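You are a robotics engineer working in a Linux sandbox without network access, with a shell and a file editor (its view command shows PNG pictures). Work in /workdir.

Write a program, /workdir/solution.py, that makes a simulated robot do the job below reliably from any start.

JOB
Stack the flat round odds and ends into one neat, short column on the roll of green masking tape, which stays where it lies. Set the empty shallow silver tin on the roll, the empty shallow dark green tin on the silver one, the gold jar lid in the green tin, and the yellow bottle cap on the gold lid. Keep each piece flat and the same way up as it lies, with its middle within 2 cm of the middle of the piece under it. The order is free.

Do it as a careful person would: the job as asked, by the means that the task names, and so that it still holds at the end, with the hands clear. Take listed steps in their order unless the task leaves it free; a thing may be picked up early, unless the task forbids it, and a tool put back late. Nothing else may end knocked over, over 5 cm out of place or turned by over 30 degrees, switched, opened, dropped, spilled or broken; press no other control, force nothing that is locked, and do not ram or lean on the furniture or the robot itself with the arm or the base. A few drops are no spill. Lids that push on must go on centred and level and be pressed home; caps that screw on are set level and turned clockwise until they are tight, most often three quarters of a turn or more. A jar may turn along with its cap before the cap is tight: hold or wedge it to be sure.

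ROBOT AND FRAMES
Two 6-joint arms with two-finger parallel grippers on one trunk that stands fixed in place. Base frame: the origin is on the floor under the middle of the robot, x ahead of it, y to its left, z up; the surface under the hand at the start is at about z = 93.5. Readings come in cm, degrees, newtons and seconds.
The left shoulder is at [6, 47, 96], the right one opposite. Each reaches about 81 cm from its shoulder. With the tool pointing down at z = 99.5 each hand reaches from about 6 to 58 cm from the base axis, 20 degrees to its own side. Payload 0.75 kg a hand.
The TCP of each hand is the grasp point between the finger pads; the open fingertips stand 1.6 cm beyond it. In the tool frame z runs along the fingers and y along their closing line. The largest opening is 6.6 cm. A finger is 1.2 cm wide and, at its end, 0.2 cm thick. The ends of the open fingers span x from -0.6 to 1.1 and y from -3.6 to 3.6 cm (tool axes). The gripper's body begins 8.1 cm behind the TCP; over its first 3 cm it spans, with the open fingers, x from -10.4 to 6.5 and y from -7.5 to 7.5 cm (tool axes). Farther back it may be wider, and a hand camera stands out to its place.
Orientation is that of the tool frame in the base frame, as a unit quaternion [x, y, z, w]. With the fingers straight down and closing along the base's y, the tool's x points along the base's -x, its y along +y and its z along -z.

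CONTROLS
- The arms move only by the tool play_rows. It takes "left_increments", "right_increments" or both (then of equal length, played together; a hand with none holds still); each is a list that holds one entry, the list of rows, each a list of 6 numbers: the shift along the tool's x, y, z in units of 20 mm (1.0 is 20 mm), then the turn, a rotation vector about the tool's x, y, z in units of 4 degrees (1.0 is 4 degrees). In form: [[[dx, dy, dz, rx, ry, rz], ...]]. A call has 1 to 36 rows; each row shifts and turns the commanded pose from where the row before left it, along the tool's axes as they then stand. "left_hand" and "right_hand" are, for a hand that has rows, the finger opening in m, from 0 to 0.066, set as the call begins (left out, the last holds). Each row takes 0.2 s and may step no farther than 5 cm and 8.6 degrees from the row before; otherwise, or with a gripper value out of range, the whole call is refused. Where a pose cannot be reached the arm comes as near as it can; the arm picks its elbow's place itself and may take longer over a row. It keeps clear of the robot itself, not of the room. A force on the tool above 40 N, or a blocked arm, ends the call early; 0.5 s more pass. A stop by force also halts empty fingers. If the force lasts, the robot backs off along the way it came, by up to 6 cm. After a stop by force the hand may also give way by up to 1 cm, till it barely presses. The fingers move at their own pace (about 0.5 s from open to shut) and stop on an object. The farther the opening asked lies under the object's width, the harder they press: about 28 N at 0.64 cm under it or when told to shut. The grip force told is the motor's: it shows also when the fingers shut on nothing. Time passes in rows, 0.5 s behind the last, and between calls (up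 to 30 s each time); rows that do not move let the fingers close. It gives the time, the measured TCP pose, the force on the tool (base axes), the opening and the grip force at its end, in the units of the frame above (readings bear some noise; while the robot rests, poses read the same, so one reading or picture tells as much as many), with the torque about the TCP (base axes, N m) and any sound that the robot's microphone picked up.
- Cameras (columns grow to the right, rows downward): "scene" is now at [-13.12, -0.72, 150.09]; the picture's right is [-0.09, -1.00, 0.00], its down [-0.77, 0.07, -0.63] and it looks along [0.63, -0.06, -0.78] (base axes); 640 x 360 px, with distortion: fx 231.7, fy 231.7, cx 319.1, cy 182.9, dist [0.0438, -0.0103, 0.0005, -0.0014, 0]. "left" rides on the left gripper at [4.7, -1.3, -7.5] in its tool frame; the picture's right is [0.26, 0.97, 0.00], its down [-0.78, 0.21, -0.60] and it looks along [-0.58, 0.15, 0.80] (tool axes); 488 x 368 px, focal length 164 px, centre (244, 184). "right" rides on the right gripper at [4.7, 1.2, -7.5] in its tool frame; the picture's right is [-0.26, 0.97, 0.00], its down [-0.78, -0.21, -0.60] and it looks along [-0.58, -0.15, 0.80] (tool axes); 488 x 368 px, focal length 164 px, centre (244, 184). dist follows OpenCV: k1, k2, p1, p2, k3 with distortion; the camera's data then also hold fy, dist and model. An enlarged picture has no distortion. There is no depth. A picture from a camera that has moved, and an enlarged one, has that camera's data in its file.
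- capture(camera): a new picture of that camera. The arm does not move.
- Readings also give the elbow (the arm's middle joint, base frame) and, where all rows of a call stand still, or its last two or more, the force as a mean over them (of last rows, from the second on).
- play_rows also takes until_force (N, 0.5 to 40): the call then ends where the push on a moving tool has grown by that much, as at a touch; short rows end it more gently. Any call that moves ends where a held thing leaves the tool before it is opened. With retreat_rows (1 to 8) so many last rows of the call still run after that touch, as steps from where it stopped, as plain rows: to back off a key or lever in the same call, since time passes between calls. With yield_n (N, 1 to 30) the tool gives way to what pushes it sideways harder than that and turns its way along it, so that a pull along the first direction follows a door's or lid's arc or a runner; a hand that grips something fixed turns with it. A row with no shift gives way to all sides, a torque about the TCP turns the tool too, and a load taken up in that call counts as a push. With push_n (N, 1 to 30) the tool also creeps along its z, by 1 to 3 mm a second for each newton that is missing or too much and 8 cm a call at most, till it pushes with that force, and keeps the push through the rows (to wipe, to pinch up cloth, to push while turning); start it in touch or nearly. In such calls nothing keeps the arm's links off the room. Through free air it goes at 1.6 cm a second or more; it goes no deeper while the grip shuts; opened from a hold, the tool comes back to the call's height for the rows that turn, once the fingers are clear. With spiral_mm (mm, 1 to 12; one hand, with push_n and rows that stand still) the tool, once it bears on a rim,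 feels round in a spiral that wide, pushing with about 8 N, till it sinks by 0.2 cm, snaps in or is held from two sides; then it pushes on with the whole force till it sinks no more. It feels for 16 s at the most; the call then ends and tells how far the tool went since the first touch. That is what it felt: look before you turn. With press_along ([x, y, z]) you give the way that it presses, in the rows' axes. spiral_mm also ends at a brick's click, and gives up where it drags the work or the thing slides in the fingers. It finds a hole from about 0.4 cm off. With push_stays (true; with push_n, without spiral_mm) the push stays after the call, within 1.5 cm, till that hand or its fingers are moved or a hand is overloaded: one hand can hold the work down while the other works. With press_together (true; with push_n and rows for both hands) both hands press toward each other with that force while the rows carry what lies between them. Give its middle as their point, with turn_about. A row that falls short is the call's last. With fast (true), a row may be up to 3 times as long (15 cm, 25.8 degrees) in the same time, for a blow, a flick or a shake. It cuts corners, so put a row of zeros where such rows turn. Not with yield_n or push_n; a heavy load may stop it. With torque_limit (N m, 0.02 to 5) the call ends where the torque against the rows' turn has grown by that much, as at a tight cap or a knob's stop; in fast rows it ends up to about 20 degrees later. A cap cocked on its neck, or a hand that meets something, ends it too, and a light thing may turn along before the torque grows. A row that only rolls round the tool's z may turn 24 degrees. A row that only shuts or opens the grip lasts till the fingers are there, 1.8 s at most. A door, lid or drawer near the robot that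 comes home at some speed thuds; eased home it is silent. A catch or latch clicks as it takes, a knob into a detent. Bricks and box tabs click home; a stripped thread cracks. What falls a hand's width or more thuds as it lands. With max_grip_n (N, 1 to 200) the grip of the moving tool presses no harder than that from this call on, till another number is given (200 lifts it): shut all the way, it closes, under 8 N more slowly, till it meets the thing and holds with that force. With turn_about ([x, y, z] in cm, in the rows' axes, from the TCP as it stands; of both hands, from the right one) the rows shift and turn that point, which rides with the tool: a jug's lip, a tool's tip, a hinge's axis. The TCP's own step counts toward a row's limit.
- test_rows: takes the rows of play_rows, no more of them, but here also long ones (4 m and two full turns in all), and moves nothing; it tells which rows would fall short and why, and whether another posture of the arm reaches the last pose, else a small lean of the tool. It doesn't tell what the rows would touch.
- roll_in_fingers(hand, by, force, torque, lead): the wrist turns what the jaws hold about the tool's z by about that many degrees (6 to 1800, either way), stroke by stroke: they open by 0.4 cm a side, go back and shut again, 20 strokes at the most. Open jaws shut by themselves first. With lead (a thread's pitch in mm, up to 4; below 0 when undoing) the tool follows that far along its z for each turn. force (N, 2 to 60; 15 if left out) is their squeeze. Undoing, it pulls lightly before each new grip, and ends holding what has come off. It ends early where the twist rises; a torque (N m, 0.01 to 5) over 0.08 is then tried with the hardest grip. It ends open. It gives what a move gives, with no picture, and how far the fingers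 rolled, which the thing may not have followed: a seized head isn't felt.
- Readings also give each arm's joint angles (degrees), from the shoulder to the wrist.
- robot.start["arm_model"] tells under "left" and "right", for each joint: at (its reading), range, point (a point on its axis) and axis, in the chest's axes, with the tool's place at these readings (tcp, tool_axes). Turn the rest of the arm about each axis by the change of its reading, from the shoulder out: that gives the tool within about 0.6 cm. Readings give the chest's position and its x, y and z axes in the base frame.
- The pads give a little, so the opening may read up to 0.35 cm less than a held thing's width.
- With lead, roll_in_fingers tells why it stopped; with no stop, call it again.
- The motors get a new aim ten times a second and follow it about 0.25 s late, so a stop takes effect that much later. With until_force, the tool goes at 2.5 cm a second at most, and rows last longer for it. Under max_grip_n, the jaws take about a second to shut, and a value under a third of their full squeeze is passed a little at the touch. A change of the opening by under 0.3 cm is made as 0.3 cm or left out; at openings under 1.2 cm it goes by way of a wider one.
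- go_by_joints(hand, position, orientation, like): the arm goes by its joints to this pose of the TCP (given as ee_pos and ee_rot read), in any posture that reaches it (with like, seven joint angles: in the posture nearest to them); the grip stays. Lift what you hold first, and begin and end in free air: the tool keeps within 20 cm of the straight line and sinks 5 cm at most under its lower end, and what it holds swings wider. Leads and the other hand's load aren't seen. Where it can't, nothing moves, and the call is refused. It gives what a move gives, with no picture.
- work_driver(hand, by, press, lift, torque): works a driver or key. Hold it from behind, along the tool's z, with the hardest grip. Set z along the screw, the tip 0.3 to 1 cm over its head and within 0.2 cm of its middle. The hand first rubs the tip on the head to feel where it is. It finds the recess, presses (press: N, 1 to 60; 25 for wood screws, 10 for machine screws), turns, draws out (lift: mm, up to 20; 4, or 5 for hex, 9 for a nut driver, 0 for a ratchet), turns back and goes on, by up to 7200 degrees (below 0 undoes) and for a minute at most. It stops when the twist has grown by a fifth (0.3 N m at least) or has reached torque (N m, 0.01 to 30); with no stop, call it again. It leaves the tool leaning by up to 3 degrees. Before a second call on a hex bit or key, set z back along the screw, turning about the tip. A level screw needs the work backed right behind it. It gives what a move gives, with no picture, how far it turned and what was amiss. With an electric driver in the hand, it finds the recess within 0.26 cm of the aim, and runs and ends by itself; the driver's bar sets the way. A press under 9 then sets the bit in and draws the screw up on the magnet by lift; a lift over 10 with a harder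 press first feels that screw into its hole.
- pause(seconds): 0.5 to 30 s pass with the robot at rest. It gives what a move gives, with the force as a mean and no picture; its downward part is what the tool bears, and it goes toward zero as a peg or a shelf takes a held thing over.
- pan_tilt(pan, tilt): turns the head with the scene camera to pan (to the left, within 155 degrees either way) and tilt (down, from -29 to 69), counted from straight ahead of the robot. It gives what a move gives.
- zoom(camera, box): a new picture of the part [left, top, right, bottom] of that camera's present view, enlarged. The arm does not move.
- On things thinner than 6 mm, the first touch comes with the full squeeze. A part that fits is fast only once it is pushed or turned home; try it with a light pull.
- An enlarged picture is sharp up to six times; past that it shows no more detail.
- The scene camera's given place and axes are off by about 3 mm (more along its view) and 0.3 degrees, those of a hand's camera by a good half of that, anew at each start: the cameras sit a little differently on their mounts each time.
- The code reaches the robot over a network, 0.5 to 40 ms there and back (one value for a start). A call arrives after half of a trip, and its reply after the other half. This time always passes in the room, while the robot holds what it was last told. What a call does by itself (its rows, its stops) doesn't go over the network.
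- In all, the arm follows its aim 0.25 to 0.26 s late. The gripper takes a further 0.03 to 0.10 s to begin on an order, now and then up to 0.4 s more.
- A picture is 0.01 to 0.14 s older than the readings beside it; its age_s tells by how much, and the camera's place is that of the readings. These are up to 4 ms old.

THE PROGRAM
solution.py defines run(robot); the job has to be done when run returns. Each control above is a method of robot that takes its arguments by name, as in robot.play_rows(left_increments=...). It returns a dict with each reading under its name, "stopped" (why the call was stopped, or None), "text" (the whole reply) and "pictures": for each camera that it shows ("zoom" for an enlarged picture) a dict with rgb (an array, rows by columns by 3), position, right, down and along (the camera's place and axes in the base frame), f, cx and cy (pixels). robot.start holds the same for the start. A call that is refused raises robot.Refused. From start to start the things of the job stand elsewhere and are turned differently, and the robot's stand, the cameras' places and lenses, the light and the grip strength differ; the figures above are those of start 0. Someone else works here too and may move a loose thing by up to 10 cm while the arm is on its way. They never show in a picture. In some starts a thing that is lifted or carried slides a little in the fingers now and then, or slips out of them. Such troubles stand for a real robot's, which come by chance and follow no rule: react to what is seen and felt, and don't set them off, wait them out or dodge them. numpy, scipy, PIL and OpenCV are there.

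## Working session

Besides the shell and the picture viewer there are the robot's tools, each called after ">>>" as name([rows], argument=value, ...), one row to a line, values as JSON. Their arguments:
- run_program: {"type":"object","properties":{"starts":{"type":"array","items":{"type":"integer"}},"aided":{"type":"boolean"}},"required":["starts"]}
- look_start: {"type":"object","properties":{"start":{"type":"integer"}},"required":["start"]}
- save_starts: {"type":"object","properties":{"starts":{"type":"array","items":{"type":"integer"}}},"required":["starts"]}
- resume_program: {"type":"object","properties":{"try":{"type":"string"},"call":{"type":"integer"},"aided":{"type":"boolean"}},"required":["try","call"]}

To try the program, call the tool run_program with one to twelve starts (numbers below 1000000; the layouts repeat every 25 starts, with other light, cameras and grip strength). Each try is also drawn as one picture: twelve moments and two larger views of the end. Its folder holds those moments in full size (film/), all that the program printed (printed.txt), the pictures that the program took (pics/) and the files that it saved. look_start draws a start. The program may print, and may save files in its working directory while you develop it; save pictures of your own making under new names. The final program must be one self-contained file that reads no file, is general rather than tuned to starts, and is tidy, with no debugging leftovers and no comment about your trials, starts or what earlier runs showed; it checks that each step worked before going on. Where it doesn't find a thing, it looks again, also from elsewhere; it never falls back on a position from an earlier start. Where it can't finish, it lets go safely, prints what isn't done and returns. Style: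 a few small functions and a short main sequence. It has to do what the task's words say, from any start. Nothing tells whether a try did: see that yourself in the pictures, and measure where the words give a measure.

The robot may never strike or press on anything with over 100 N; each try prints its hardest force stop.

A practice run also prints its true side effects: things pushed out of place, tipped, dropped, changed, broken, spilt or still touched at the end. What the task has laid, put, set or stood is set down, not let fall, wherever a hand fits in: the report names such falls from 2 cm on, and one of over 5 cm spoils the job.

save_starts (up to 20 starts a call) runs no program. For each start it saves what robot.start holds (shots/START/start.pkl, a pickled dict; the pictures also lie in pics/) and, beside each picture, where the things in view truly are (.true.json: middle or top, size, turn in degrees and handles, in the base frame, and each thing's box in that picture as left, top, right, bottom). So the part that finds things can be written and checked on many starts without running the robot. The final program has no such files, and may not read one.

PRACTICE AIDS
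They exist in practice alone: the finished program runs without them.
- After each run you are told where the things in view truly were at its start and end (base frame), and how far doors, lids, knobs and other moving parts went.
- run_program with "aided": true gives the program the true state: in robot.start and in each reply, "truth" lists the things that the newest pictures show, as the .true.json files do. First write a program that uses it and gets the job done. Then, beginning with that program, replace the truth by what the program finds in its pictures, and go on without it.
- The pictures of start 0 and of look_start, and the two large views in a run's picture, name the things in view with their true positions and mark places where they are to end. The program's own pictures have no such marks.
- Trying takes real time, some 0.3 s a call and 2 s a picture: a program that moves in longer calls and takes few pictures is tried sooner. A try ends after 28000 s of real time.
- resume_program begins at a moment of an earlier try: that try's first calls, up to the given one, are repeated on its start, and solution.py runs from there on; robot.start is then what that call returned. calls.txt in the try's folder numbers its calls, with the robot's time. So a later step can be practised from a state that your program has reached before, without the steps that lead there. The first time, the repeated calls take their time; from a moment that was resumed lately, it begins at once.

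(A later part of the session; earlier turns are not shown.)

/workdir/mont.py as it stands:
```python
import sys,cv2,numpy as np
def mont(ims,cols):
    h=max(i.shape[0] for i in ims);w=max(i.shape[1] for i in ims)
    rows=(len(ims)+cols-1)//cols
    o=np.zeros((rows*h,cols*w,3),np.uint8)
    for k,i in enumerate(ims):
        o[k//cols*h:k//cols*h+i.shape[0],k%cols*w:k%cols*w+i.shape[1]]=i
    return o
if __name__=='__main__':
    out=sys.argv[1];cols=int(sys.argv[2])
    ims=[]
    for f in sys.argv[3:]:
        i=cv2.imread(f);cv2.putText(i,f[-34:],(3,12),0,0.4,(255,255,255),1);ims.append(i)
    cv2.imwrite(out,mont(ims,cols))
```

View /workdir/view/a.png

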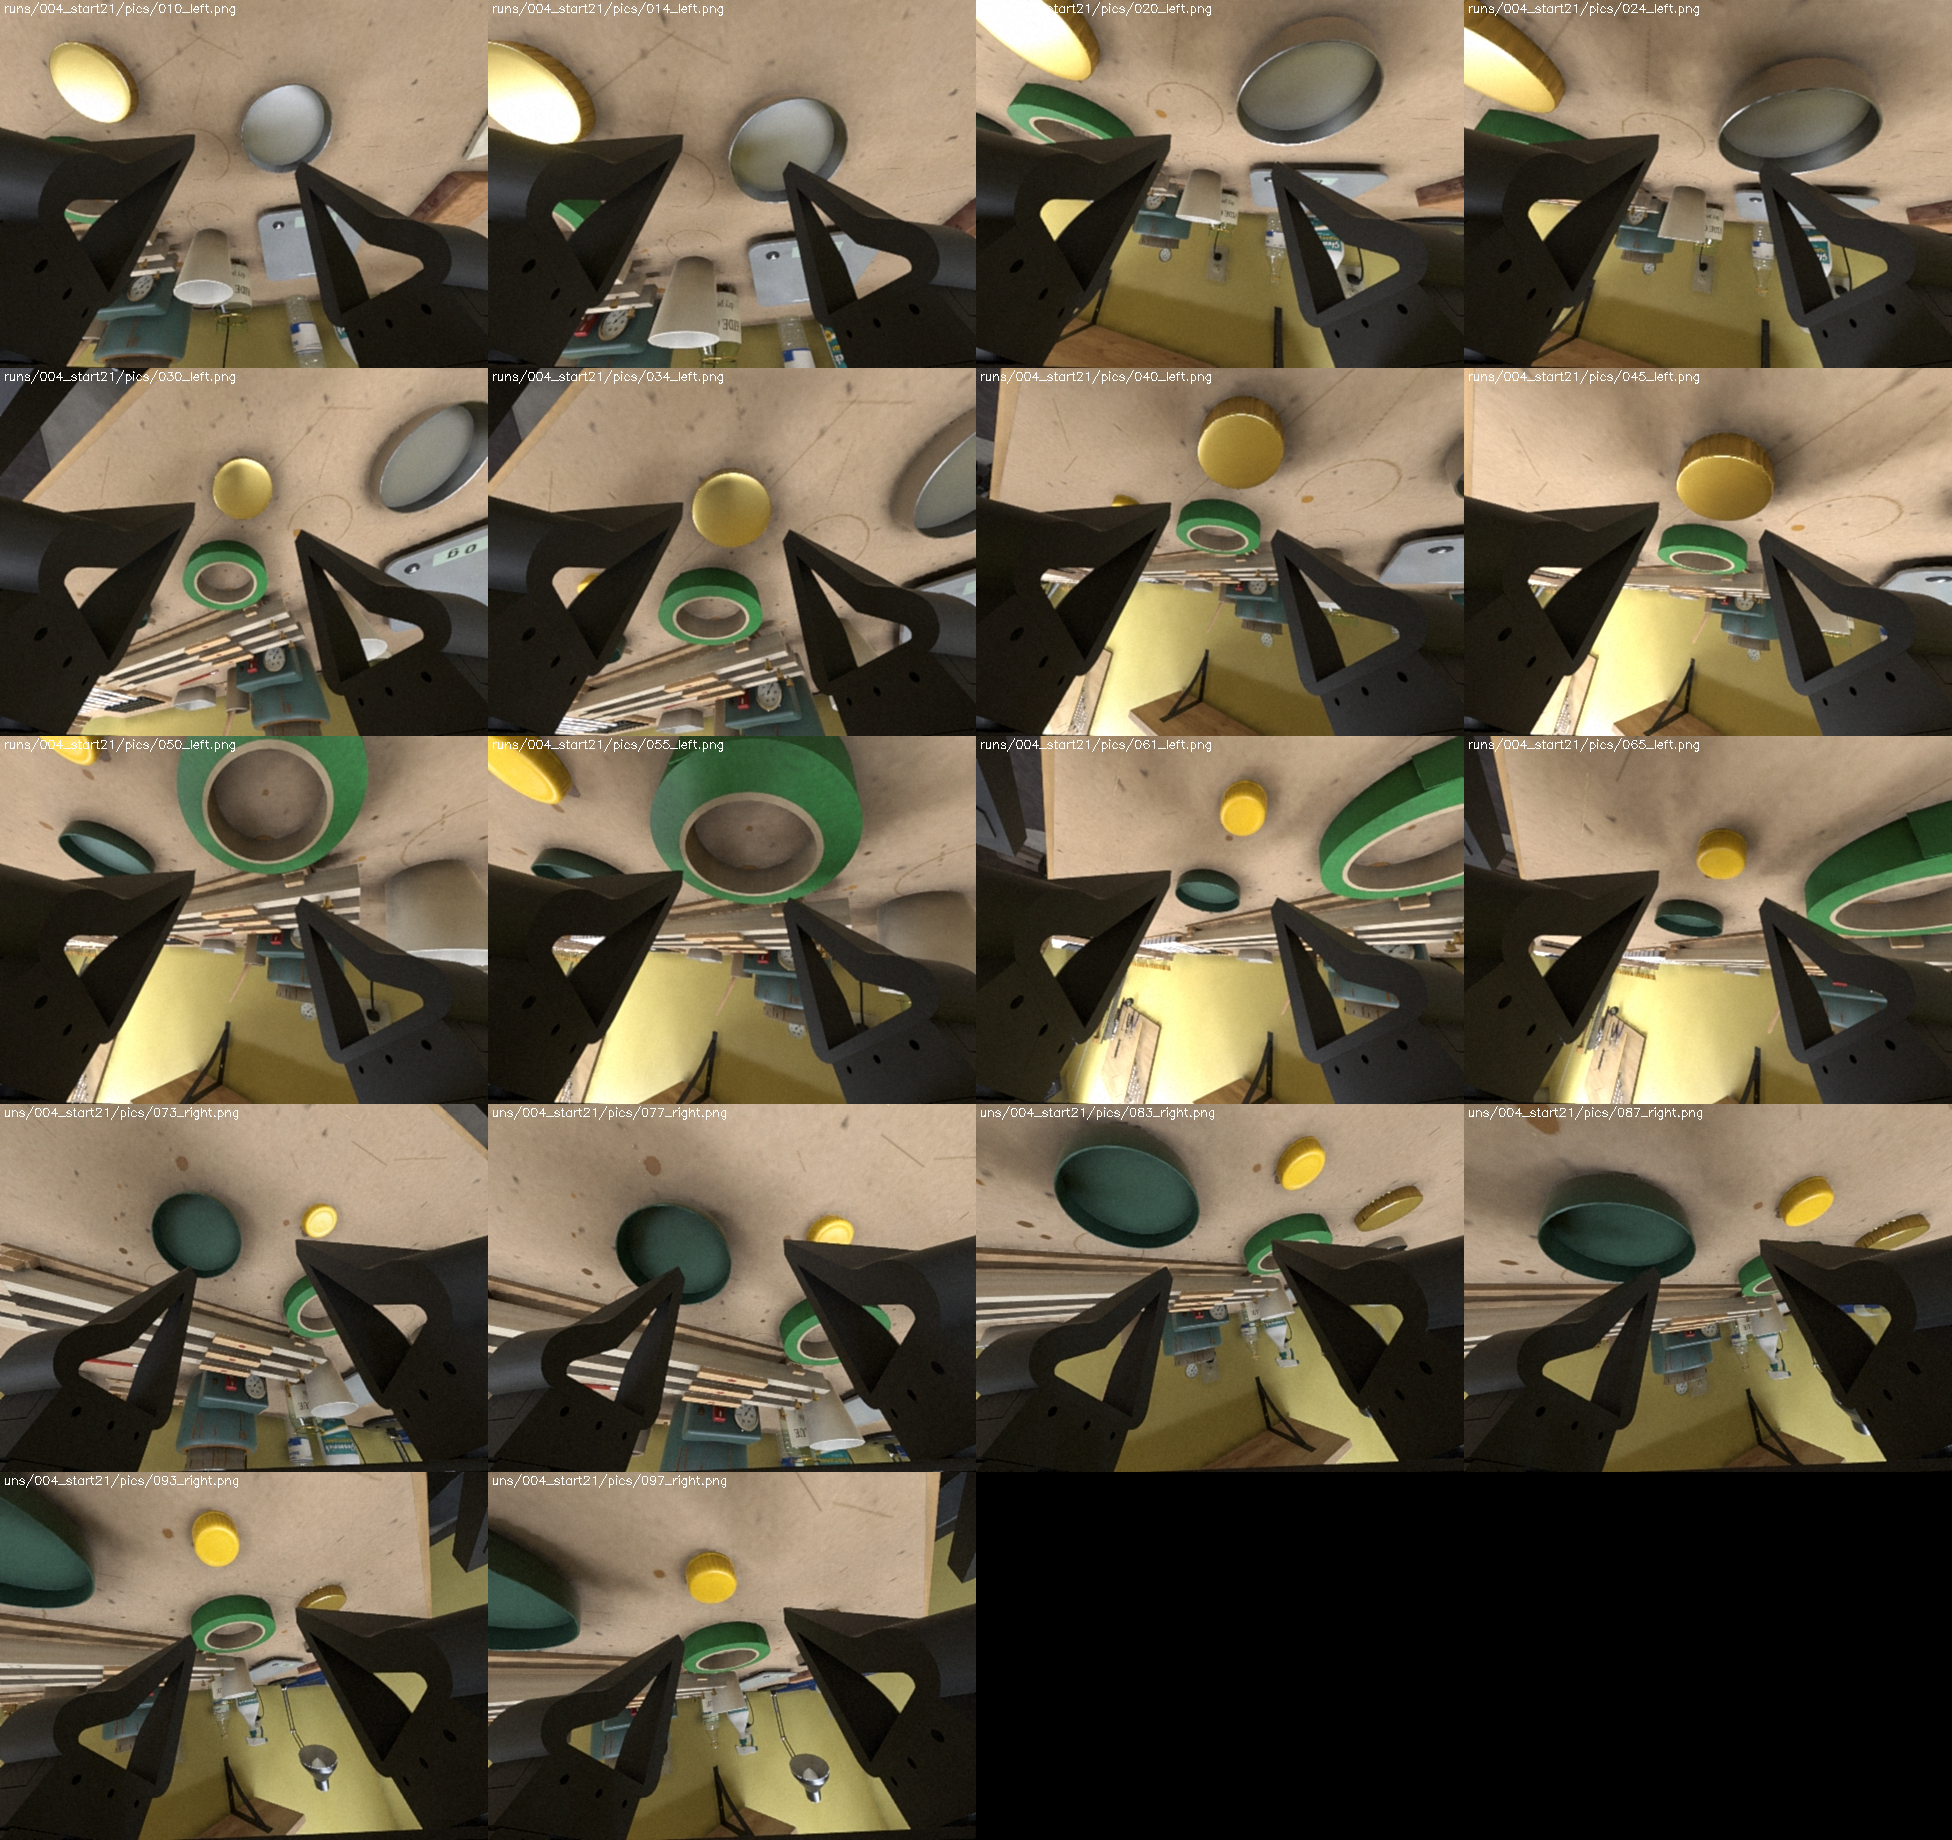

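```bash
cd /workdir; cat > vis.py <<'E'
import numpy as np, cv2
from scipy.spatial.transform import Rotation as Rot
TABLE=93.5
UP=np.array([0,0,1.])
# radius, height, rings: (radius, height, kind)
SHAPES={
 'tape':(5.6,2.5,[(5.6,2.5,'top'),(5.6,0,'foot'),(4.1,2.5,'top'),(3.8,2.5,'top')]),
 'silver':(4.4,2.0,[(4.4,2.0,'top'),(4.4,0,'foot'),(4.35,0.05,'floor')]),
 'green':(4.4,2.0,[(4.4,2.0,'top'),(4.4,0,'foot'),(4.35,0.05,'floor')]),
 'lid':(2.87,1.5,[(2.87,1.45,'top'),(2.87,0,'foot')]),
 'cap':(1.6,1.3,[(1.6,1.2,'top'),(1.6,0,'foot')]),
}
def project(p,X):
    d=np.asarray(X,float)-p['position']
    z=np.maximum(d@p['along'],1e-3)
    return np.stack([p['cx']+p['f']*(d@p['right'])/z,p['cy']+p['f']*(d@p['down'])/z],-1)
def features(rgb):
    a=cv2.GaussianBlur(rgb.astype(np.float32),(0,0),0.8)
    s=a.sum(2)+60
    return np.dstack([np.log(s),6*(a[...,0]-a[...,1])/s,4*(a[...,1]-a[...,2])/s])
def outline(name,c,n,eye,N=72):
    R,H,rings=SHAPES[name]
    u=np.cross(n,[1,0,0]);u/=np.linalg.norm(u);v=np.cross(n,u)
    a=np.arange(N)*2*np.pi/N
    rad=np.outer(np.cos(a),u)+np.outer(np.sin(a),v); tan=np.cross(n,rad)
    P=[];T=[];K=[]
    for k,(r,h,kind) in enumerate(rings):
        X=c+r*rad+h*n; to=eye-X
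        facing=(to*rad).sum(1)/np.linalg.norm(to,axis=1)
        ok=np.ones(N,bool)
        if kind=='foot': ok=facing>0.05
        if kind=='floor':
            Q=X+to*((H-h)/(to@n))[:,None]-c-H*n
            ok=(facing<-0.1)&(np.linalg.norm(Q,axis=1)<R-0.2)
        P.append(X[ok]);T.append(tan[ok]);K+= [k]*ok.sum()
    e=eye-c; e=e-n*(e@n); d=np.linalg.norm(e)
    if d>R*1.2:
        for s in(-1,1):
            r=(R/d)*e/d+s*np.sqrt(1-(R/d)**2)*np.cross(n,e/d)
            hs=np.linspace(.25,.75,3)*H
            P.append(c+R*r+np.outer(hs,n));T.append(np.tile(n,(3,1)));K+=[9]*3
    return np.vstack(P),np.vstack(T),np.array(K)
def normals(p,P,T):
    q=project(p,P);t=project(p,P+0.01*T)-q
    t/=np.linalg.norm(t,axis=1,keepdims=True)+1e-9
    return q,np.stack([t[:,1],-t[:,0]],1)
def profile(F,q,nn,s):
    X=(q[:,None,:]+s[None,:,None]*nn[:,None,:]-0.5).astype(np.float32)
    return cv2.remap(F,X[...,0],X[...,1],cv2.INTER_LINEAR,borderMode=cv2.BORDER_REPLICATE)
def strength(F,q,nn,s):
    return np.linalg.norm(profile(F,q,nn,s+0.75)-profile(F,q,nn,s-0.75),axis=2)
def finger_mask(rgb):
    a=cv2.GaussianBlur(rgb.astype(np.float32),(0,0),1.5)
    m=(a.max(2)<70)&((a[...,1]-a[...,0])<0.12*a[...,1]+2)
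    return cv2.dilate(cv2.morphologyEx(m.astype(np.uint8),cv2.MORPH_OPEN,np.ones((5,5))),np.ones((7,7)))>0
def visible(p,q,mask):
    h,w=p['rgb'].shape[:2]
    ok=(q[:,0]>3)&(q[:,0]<w-3)&(q[:,1]>3)&(q[:,1]<h-3)
    if mask is not None: ok[ok]&=~mask[q[ok,1].astype(int),q[ok,0].astype(int)]
    return ok
def fit(p,F,things,x,pivot,sig,mask=None,reach=(6,4,3,2,2,1.5)):
    """things: list of (name, centre). x: shift(3), rotvec(3) about pivot"""
    x=np.array(x,float)
    for w in reach:
        Rm=Rot.from_rotvec(x[3:])
        O=[outline(nm,pivot+Rm.apply(c-pivot)+x[:3],Rm.apply(UP),p['position']) for nm,c in things]
        P=np.vstack([o[0] for o in O]);T=np.vstack([o[1] for o in O])
        q,nn=normals(p,P,T); ok=visible(p,q,mask)&((P-p['position'])@p['along']>1)
        if ok.sum()<10: return x,0,None
        P,q,nn=P[ok],q[ok],nn[ok]
        s=np.arange(-w,w+.01,0.25)
        g=strength(F,q,nn,s)
        peak=np.zeros_like(g);peak[:,1:-1]=(g[:,1:-1]>=g[:,:-2])&(g[:,1:-1]>g[:,2:])
        sc=peak*g/(g+0.15)*np.exp(-0.5*(s/w)**2)
        k=sc.argmax(1);off=s[k];wt=sc.max(1)
        J=np.zeros((len(P),6))
        for i in range(6):
            d=np.zeros(3);d[i%3]=1e-3
            dP=d if i<3 else np.cross(d,P-pivot-x[:3])
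            J[:,i]=((project(p,P+dP)-q)*nn).sum(1)/1e-3
        dx=np.zeros(6)
        for it in range(4):
            r=off-J@dx
            W=wt/(1+(r/(0.35*w))**2)
            dx=np.linalg.solve(J.T@(J*W[:,None])+np.diag(1/sig**2),J.T@(W*off)-x/sig**2)
        x=x+dx
    r=off-J@dx
    return x,float(np.mean(wt*np.exp(-0.5*(r/0.8)**2))),(q,nn,off,wt)
def coarse(p,F,name,c,span,mask=None,top=3):
    """candidate shifts of the thing across the line of sight"""
    P,T,_=outline(name,c,UP,p['position']); q,nn=normals(p,P,T)
    G=cv2.GaussianBlur(F,(0,0),1.2)
    gx=cv2.Sobel(G,cv2.CV_32F,1,0)/8;gy=cv2.Sobel(G,cv2.CV_32F,0,1)/8
    xx,xy,yy=(gx*gx).sum(2),(gx*gy).sum(2),(gy*gy).sum(2)
    m=xx+yy+0.03**2
    A=np.dstack([(xx-yy)/m,2*xy/m])
    if mask is not None: A[mask]=0
    A=cv2.GaussianBlur(A,(0,0),1.0)
    d=np.arange(-span,span+1,1.5); D=np.stack(np.meshgrid(d,d),-1).reshape(-1,2)
    X=(q[None]+D[:,None]-0.5).astype(np.float32)
    S=cv2.remap(A,X[...,0],X[...,1],cv2.INTER_LINEAR)
    sc=(S[...,0]*(nn[:,0]**2-nn[:,1]**2)+S[...,1]*2*nn[:,0]*nn[:,1]).mean(1).reshape(len(d),len(d)).astype(np.float32)
    pk=(sc==cv2.dilate(sc,np.ones((5,5)))).ravel()
    idx=np.flatnonzero(pk); idx=idx[np.argsort(-sc.ravel()[idx])[:top]]
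    q0=project(p,c); out=[]
    for i in idx:
        ray=lambda q:(lambda r:r/np.linalg.norm(r))(p['along']+p['right']*(q[0]-p['cx'])/p['f']+p['down']*(q[1]-p['cy'])/p['f'])
        out.append((ray(q0+D[i])-ray(q0))*np.linalg.norm(c-p['position']))
    return out
def draw(p,things,x,pivot,sc=2,im=None,col=(0,0,255)):
    if im is None: im=cv2.resize(np.ascontiguousarray(p['rgb'][...,::-1]),None,fx=sc,fy=sc,interpolation=cv2.INTER_CUBIC)
    Rm=Rot.from_rotvec(x[3:])
    for nm,c in things:
        P,T,_=outline(nm,pivot+Rm.apply(c-pivot)+x[:3],Rm.apply(UP),p['position'])
        P=P[(P-p['position'])@p['along']>1]
        for q in project(p,P)*sc:
            if abs(q).max()<5000: cv2.circle(im,(int(q[0]),int(q[1])),1,col,-1)
    return im
E
cat > t1.py <<'E'
import pickle,sys
from vis import *
from mont import mont
np.set_printoptions(precision=2,suppress=True,linewidth=200)
for s in sys.argv[1:]:
    T,log=pickle.load(open(f'runs/004_start{s}/log.pkl','rb'))
    if s=='0': T['silver']=np.array([33.3,32.8,94.5])
    C={k:np.array([v[0],v[1],TABLE]) for k,v in T.items()}
    ims=[]
    for e in log[2:]:
        h,n,pitch,hz,p,r=e
        F=features(p['rgb']);mask=finger_mask(p['rgb'])
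        c=C[n]; sig=np.array([2,2,2,.1,.1,.1])
        best=max((fit(p,F,[(n,c)],[*d,0,0,0],c,sig,mask) for d in coarse(p,F,n,c,30,mask)),key=lambda t:t[1])
        x=best[0]
        best2=max((fit(p,F,list(C.items()),[*x[:5],yw],c,sig,mask,reach=(8,6,6,4,3,2,2,1.5)) for yw in(-.08,-.04,0,.04,.08)),key=lambda t:t[1])
        x2=best2[0]
        tcp=np.array(r[h+'_ee_pos']); Rm=Rot.from_rotvec(x2[3:])
        true=c+Rm.inv().apply(tcp-c-x2[:3])
        Rt=Rot.from_quat(r[h+'_ee_rot'])
        print(s,h,n,pitch,hz,'single',x[:3],np.degrees(x[3:5]),round(best[1],2),'| multi',x2[:3],np.degrees(x2[3:]),round(best2[1],2),'| tcp err',true-tcp,'tool rot',np.degrees(Rt.inv().apply(-x2[3:])))
        im=draw(p,list(C.items()),x2,c);im=draw(p,[(n,c)],x,c,im=im,col=(255,0,0));ims.append(im[:440])
    cv2.imwrite(f'view/f{s}.png',cv2.resize(mont(ims,3),None,fx=.66,fy=.66,interpolation=cv2.INTER_AREA))
E
python3 t1.py 21 4
```

```text
Traceback (most recent call last):
  File "/workdir/t1.py", line 18, in <module>
    tcp=np.array(r[h+'_ee_pos']); Rm=Rot.from_rotvec(x2[3:])
                 ~^^^^^^^^^^^^^
KeyError: 'left_ee_pos'
```

View /workdir/view/f21.png

```text
The path /workdir/view/f21.png does not exist. Please provide a valid path.
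```

```bash
cd /workdir; python3 -c "
import pickle
T,log=pickle.load(open('runs/004_start21/log.pkl','rb'));print(log[3][5]);print({k:v for k,v in log[3][4].items() if k!='rgb'})
import numpy as np
from scipy.spatial.transform import Rotation as Rot
for s in range(8):
  st=pickle.load(open(f'shots/{s}/start.pkl','rb'))
  for h in ['left','right']:
    p=st['pictures'][h];R=Rot.from_quat(st[h+'_ee_rot'])
    print(h,R.inv().apply(p['position']-st[h+'_ee_pos']).round(2),R.inv().apply([p['right'],p['down'],p['along']]).round(3).ravel(),p['f'],p['cx'],p['cy'],p.get('dist'))
"
```

```text
{'stopped': None, 'text': 'taken', 'taken': ''}
{'position': array([ 38.08,  25.77, 106.37]), 'right': array([1.796e-01, 9.837e-01, 3.000e-04]), 'down': array([ 0.7898, -0.1443,  0.5961]), 'along': array([ 0.5864, -0.1069, -0.8029]), 'f': 164.5, 'cx': 244.0, 'cy': 184.0, 'age_s': 0.045}
left [ 4.67 -1.14 -7.5 ] [ 0.256  0.967 -0.001 -0.776  0.205 -0.596 -0.576  0.154  0.803] 164.5 244.0 184.0 None
right [ 4.81  1.16 -7.6 ] [-0.256  0.967  0.001 -0.776 -0.206 -0.596 -0.576 -0.153  0.803] 164.5 244.0 184.0 None
left [ 4.61 -1.33 -7.51] [ 0.257  0.966  0.001 -0.776  0.207 -0.595 -0.575  0.153  0.804] 164.5 244.0 184.0 None
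right [ 4.73  1.36 -7.59] [-0.256  0.967 -0.    -0.776 -0.206 -0.596 -0.576 -0.152  0.803] 164.5 244.0 184.0 None
left [ 4.68 -1.39 -7.47] [ 0.257  0.967  0.001 -0.776  0.206 -0.597 -0.577  0.153  0.802] 164.5 244.0 184.0 None
right [ 4.67  1.4  -7.61] [-0.257  0.966 -0.001 -0.775 -0.206 -0.598 -0.578 -0.153  0.802] 164.5 244.0 184.0 None
left [ 4.76 -1.42 -7.46] [ 0.256  0.967 -0.001 -0.776  0.205 -0.596 -0.576  0.154  0.803] 164.5 244.0 184.0 None
right [ 4.6   1.38 -7.6 ] [-0.257  0.966 -0.001 -0.776 -0.207 -0.596 -0.576 -0.152  0.803] 164.5 244.0 184.0 None
left [ 4.64 -1.08 -7.48] [ 0.256  0.967 -0.001 -0.776  0.205 -0.597 -0.577  0.153  0.802] 164.5 244.0 184.0 None
right [ 4.82  1.11 -7.58] [-0.256  0.967  0.001 -0.776 -0.205 -0.597 -0.577 -0.154  0.802] 164.5 244.0 184.0 None
left [ 4.61 -1.13 -7.5 ] [ 0.257  0.966 -0.001 -0.776  0.206 -0.597 -0.576  0.154  0.802] 164.5 244.0 184.0 None
right [ 4.85  1.21 -7.62] [-0.256  0.967  0.    -0.776 -0.205 -0.597 -0.577 -0.153  0.802] 164.5 244.0 184.0 None
left [ 4.74 -1.39 -7.47] [ 0.255  0.967 -0.001 -0.775  0.204 -0.598 -0.578  0.153  0.802] 164.5 244.0 184.0 None
right [ 4.61  1.36 -7.6 ] [-0.257  0.967 -0.    -0.775 -0.206 -0.597 -0.577 -0.153  0.802] 164.5 244.0 184.0 None
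left [ 4.6  -1.31 -7.48] [ 0.256  0.967  0.    -0.776  0.206 -0.596 -0.576  0.152  0.803] 164.5 244.0 184.0 None
right [ 4.75  1.33 -7.61] [-0.257  0.967  0.001 -0.775 -0.205 -0.597 -0.577 -0.154  0.802] 164.5 244.0 184.0 None
```

```bash
cd /workdir; cat > t2.py <<'E'
import pickle
from vis import *
from mont import mont
np.set_printoptions(precision=2,suppress=True,linewidth=200)
ims=[]
for h in ['left','right']:
  for s in range(12):
    st=pickle.load(open(f'shots/{s}/start.pkl','rb'))
    p=st['pictures'][h];R=Rot.from_quat(st[h+'_ee_rot']);t=np.array(st[h+'_ee_pos'])
    y0=120
    im=cv2.resize(np.ascontiguousarray(p['rgb'][y0:y0+60,170:320,::-1]),None,fx=4,fy=4,interpolation=cv2.INTER_CUBIC)
    im=(255*(im/255.)**.6).astype(np.uint8)
    for X in [(0,-3.3,1.6),(0,3.3,1.6),(0.6,3.3,1.6),(0.6,-3.3,1.6)]:
        q=(project(p,t+R.apply(X))-[170,y0])*4
        cv2.circle(im,(int(q[0]),int(q[1])),2,(0,0,255),-1)
    for x in range(0,600,40): cv2.line(im,(x,0),(x,240),(255,255,0),1) if x in(80,520) else None
    cv2.line(im,(0,60),(600,60),(255,255,0),1);cv2.line(im,(0,170),(600,170),(255,255,0),1)
    cv2.putText(im,f"{h} {s} {R.inv().apply(p['position']-t)}",(3,12),0,0.5,(255,255,255),1)
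    ims.append(im)
cv2.imwrite('view/a.png',mont(ims[:9]+ims[12:18],3))
E
python3 t2.py
python3 - <<'E'
import re
s=open('/workdir/t1.py').read()
s=s.replace("tcp=np.array(r[h+'_ee_pos']); Rm","Rt,tcp=toolpose(p,h); Rm").replace("        Rt=Rot.from_quat(r[h+'_ee_rot'])\n","")
s=s.replace("for s in sys.argv[1:]:","""def toolpose(p,h):
    st=pickle.load(open(f'shots/{s}/start.pkl','rb'));p0=st['pictures'][h];R=Rot.from_quat(st[h+'_ee_rot'])
    M=lambda p:Rot.from_matrix(np.array([p['right'],p['down'],p['along']]).T)
    Rt=M(p)*M(p0).inv()*R
    return Rt,p['position']-Rt.apply(R.inv().apply(p0['position']-st[h+'_ee_pos']))
for s in sys.argv[1:]:""")
open('/workdir/t1.py','w').write(s)
E
python3 t1.py 21 4
```

```text
21 left silver 0 10 single [ 0.18 -0.1  -0.55] [1.94 0.64] 0.34 | multi [ 0.02 -0.24 -0.39] [-2.2   1.53 -1.44] 0.39 | tcp err [-0.2  -0.2   0.19] tool rot [-2.65 -0.44 -1.43]
21 left silver 0 5.5 single [ 0.1   0.02 -0.32] [0.2  2.48] 0.29 | multi [-0.09 -0.08 -0.24] [ 0.61  5.86 -1.14] 0.26 | tcp err [-0.4   0.1   0.07] tool rot [-1.94 -5.57 -1.13]
21 left silver 35 8 single [ 0.43  0.48 -0.53] [0.86 0.08] 0.25 | multi [ 0.67  0.47 -0.71] [-1.77 -1.62 -5.22] 0.21 | tcp err [ 0.   -0.96  0.63] tool rot [-3.75  2.21 -3.76]
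21 left silver 35 5 single [ 0.2   0.53 -0.21] [0.14 1.54] 0.29 | multi [ 0.28  0.41 -0.14] [-1.28  0.09 -0.42] 0.42 | tcp err [-0.25 -0.53  0.04] tool rot [-1.22  0.47  0.34]
21 left lid 0 10 single [-0.12 -0.11 -0.1 ] [-2.13  3.29] 0.56 | multi [-0.03 -0.11 -0.25] [-2.07  0.98 -1.71] 0.42 | tcp err [-0.14 -0.26  0.24] tool rot [-2.13  0.83 -1.73]
21 left lid 0 5.5 single [ 0.02  0.05 -0.08] [-1.98  3.1 ] 0.57 | multi [ 0.07  0.03 -0.16] [-1.77  0.72 -1.09] 0.43 | tcp err [-0.13 -0.2   0.16] tool rot [-1.72  0.79 -1.11]
21 left lid 35 8 single [ 0.32  0.24 -0.01] [-1.44  1.31] 0.58 | multi [ 0.34  0.23 -0.04] [-1.55  0.85 -0.19] 0.48 | tcp err [-0.45 -0.44  0.02] tool rot [-1.49  0.56  0.8 ]
21 left lid 35 5 single [ 0.43  0.31 -0.04] [-1.21  0.56] 0.59 | multi [ 0.43  0.31 -0.04] [-0.99  0.49  0.04] 0.48 | tcp err [-0.47 -0.39  0.04] tool rot [-0.83  0.39  0.63]
21 left tape 35 8 single [0.34 0.31 0.07] [-0.74 -0.16] 0.48 | multi [0.32 0.31 0.07] [-0.76  0.19 -0.71] 0.42 | tcp err [-0.34 -0.43 -0.08] tool rot [-0.96  0.42 -0.2 ]
21 left tape 35 5 single [0.39 0.36 0.03] [-1.22  0.08] 0.47 | multi [0.38 0.35 0.06] [-1.57  0.27 -1.41] 0.42 | tcp err [-0.4  -0.53 -0.07] tool rot [-1.86  0.93 -0.42]
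21 left cap 35 8 single [ 0.45  0.13 -0.21] [2.83 3.36] 0.51 | multi [ 0.51  0.11 -0.24] [2.06 0.3  0.86] 0.34 | tcp err [-0.55  0.2   0.24] tool rot [ 1.19 -1.9   0.21]
21 left cap 35 5 single [ 0.58  0.19 -0.13] [2.07 1.99] 0.43 | multi [ 0.57  0.24 -0.04] [-0.41  0.04 -0.28] 0.39 | tcp err [-0.57 -0.28  0.04] tool rot [-0.37  0.32 -0.08]
21 right green 0 10 single [ 0.61 -0.21 -0.89] [-1.55 -3.88] 0.46 | multi [ 0.29 -0.08 -0.49] [-0.29  1.84  3.24] 0.4 | tcp err [-0.42  0.21  0.4 ] tool rot [ 1.01 -1.57  3.24]
21 right green 0 5.5 single [ 0.47 -0.2  -0.65] [-1.8  -0.19] 0.44 | multi [ 0.37 -0.09 -0.43] [-0.63  1.7   3.3 ] 0.41 | tcp err [-0.35  0.21  0.37] tool rot [ 0.66 -1.69  3.3 ]
21 right green 35 8 single [ 0.57 -0.41  1.58] [-2.41 -0.09] 0.38 | multi [ 0.53 -0.49  1.63] [-0.92  0.05 -5.03] 0.27 | tcp err [-0.86  0.06 -1.57] tool rot [-3.44 -0.64 -3.72]
21 right green 35 5 single [ 0.8  -0.39 -0.33] [-1.28 -3.82] 0.41 | multi [ 0.58 -0.25 -0.25] [-2.26 -1.1   2.31] 0.37 | tcp err [-0.35  0.2   0.46] tool rot [-0.69 -0.66  3.28]
21 right cap 35 8 single [ 0.58 -0.44 -0.75] [-3.99  3.86] 0.53 | multi [ 0.68 -0.37 -0.88] [-1.01 -1.68  2.77] 0.44 | tcp err [-0.4   0.24  0.9 ] tool rot [0.01 0.17 3.39]
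21 right cap 35 5 single [ 0.59 -0.31 -0.73] [-3.27  2.76] 0.5 | multi [ 0.73 -0.21 -0.89] [-1.71 -2.11  2.38] 0.43 | tcp err [-0.51  0.07  0.92] tool rot [-0.84 -0.14  3.51]
4 left silver 0 10 single [-0.72  0.2  -0.52] [-0.07  3.43] 0.4 | multi [-0.76  0.14 -0.28] [-2.01  3.04  2.69] 0.45 | tcp err [ 0.04 -0.38  0.02] tool rot [-3.44 -1.25  2.67]
4 left silver 0 5.5 single [-0.52  0.37 -0.53] [-1.26  4.49] 0.34 | multi [-0.53  0.36 -0.49] [-2.05  4.97  2.75] 0.42 | tcp err [-0.1  -0.41  0.13] tool rot [-4.61 -2.83  2.68]
4 left silver 35 8 single [-0.41  0.36 -0.84] [1.96 2.43] 0.25 | multi [-0.27  0.6  -1.  ] [-0.32  3.06  2.66] 0.22 | tcp err [-0.41 -0.51  0.81] tool rot [-0.12 -2.28  3.37]
4 left silver 35 5 single [-0.38  0.59 -0.99] [ 3.62 -1.89] 0.13 | multi [ 0.1   0.72 -1.29] [ 2.08 -3.97 -0.2 ] 0.15 | tcp err [ 0.34 -0.51  1.62] tool rot [ 3.19  1.96 -2.47]
4 left lid 0 10 single [-0.58  0.21 -0.29] [-2.86  2.12] 0.56 | multi [-0.61  0.24 -0.24] [-1.91  3.05  2.77] 0.55 | tcp err [ 0.05 -0.59  0.24] tool rot [-3.61 -0.15  2.76]
4 left lid 0 5.5 single [-0.35  0.41 -0.05] [-1.02  4.96] 0.58 | multi [-0.3   0.38 -0.13] [-1.77  3.29  3.42] 0.55 | tcp err [-0.02 -0.54  0.12] tool rot [-3.74 -0.42  3.38]
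4 left lid 35 8 single [-0.24  0.45 -0.19] [-2.05  5.67] 0.63 | multi [-0.19  0.4  -0.26] [-2.27  4.51  3.69] 0.58 | tcp err [-0.51 -0.71  0.21] tool rot [-1.91 -0.69  5.91]
4 left lid 35 5 single [ 0.1   0.59 -0.26] [-2.6   5.05] 0.6 | multi [ 0.11  0.61 -0.24] [-1.71  4.16  4.1 ] 0.57 | tcp err [-0.51 -0.74  0.2 ] tool rot [-1.26 -0.99  5.87]
4 left tape 35 8 single [-0.13  0.23 -0.24] [-0.1   3.24] 0.46 | multi [-0.23  0.41 -0.15] [-2.54  3.79 -6.88] 0.53 | tcp err [-0.32 -0.8   0.14] tool rot [-7.67 -0.29 -3.02]
4 left tape 35 5 single [ 0.14  0.35 -0.25] [-0.62  3.25] 0.41 | multi [ 0.04  0.54 -0.18] [-2.64  4.17  3.64] 0.52 | tcp err [-0.51 -0.77  0.11] tool rot [-1.96 -0.39  5.8 ]
4 left cap 35 8 single [-0.1   0.49 -0.28] [3.22 7.14] 0.49 | multi [-0.13  0.55 -0.05] [-2.64  4.64  2.78] 0.49 | tcp err [-0.55 -0.89 -0.03] tool rot [-2.76  0.32  5.33]
4 left cap 35 5 single [ 0.35  0.37 -0.37] [-2.04  2.45] 0.53 | multi [ 0.25  0.53 -0.19] [-0.48  4.64  4.2 ] 0.52 | tcp err [-0.68 -0.54  0.16] tool rot [-1.18 -1.63  5.94]
4 right green 0 10 single [-0.69 -0.35 -0.59] [ 0.86 -2.02] 0.51 | multi [-0.82 -0.31 -0.45] [ 1.69  2.07 -1.17] 0.47 | tcp err [0.37 0.55 0.25] tool rot [ 2.67  0.14 -1.18]
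4 right green 0 5.5 single [-0.55 -0.49 -0.38] [ 1.17 -0.64] 0.44 | multi [-0.63 -0.47 -0.33] [ 1.48  2.31 -1.52] 0.48 | tcp err [0.33 0.52 0.12] tool rot [ 2.75 -0.18 -1.5 ]
4 right green 35 8 single [-0.17 -0.54 -0.66] [ 0.29 -0.61] 0.34 | multi [-0.33 -0.63 -0.43] [ 0.89  2.25 -1.63] 0.46 | tcp err [-0.09  0.66  0.24] tool rot [ 0.97 -0.63 -2.68]
4 right green 35 5 single [ 0.04 -0.66 -0.52] [ 1.15 -0.17] 0.36 | multi [-0.16 -0.76 -0.51] [ 1.15  2.27 -2.18] 0.45 | tcp err [-0.18  0.72  0.3 ] tool rot [ 0.81 -0.43 -3.22]
4 right cap 0 10 single [-0.57 -0.29 -0.22] [ 1.96 -2.88] 0.64 | multi [-0.68 -0.3  -0.03] [ 1.98  2.13 -0.84] 0.5 | tcp err [0.32 0.64 0.03] tool rot [ 2.89  0.43 -0.82]
4 right cap 0 5.5 single [-0.43 -0.36 -0.1 ] [ 4.57 -4.  ] 0.54 | multi [-0.25 -0.2  -1.16] [ 7.04 -3.08 -0.87] 0.29 | tcp err [0.59 0.99 1.07] tool rot [ 1.5   7.53 -0.87]
4 right cap 35 8 single [-0.19 -0.38 -0.29] [-1.52  6.63] 0.49 | multi [-0.13 -0.43 -0.25] [-2.71 -0.32 -1.78] 0.33 | tcp err [0.17 0.04 0.26] tool rot [-2.5  -2.05 -0.43]
4 right cap 35 5 single [ 0.01 -0.5  -0.23] [-0.85  5.41] 0.44 | multi [ 0.13 -0.39 -0.37] [ 1.76  1.58 -2.09] 0.51 | tcp err [-0.3   0.54  0.34] tool rot [ 0.68  0.54 -3.03]
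```

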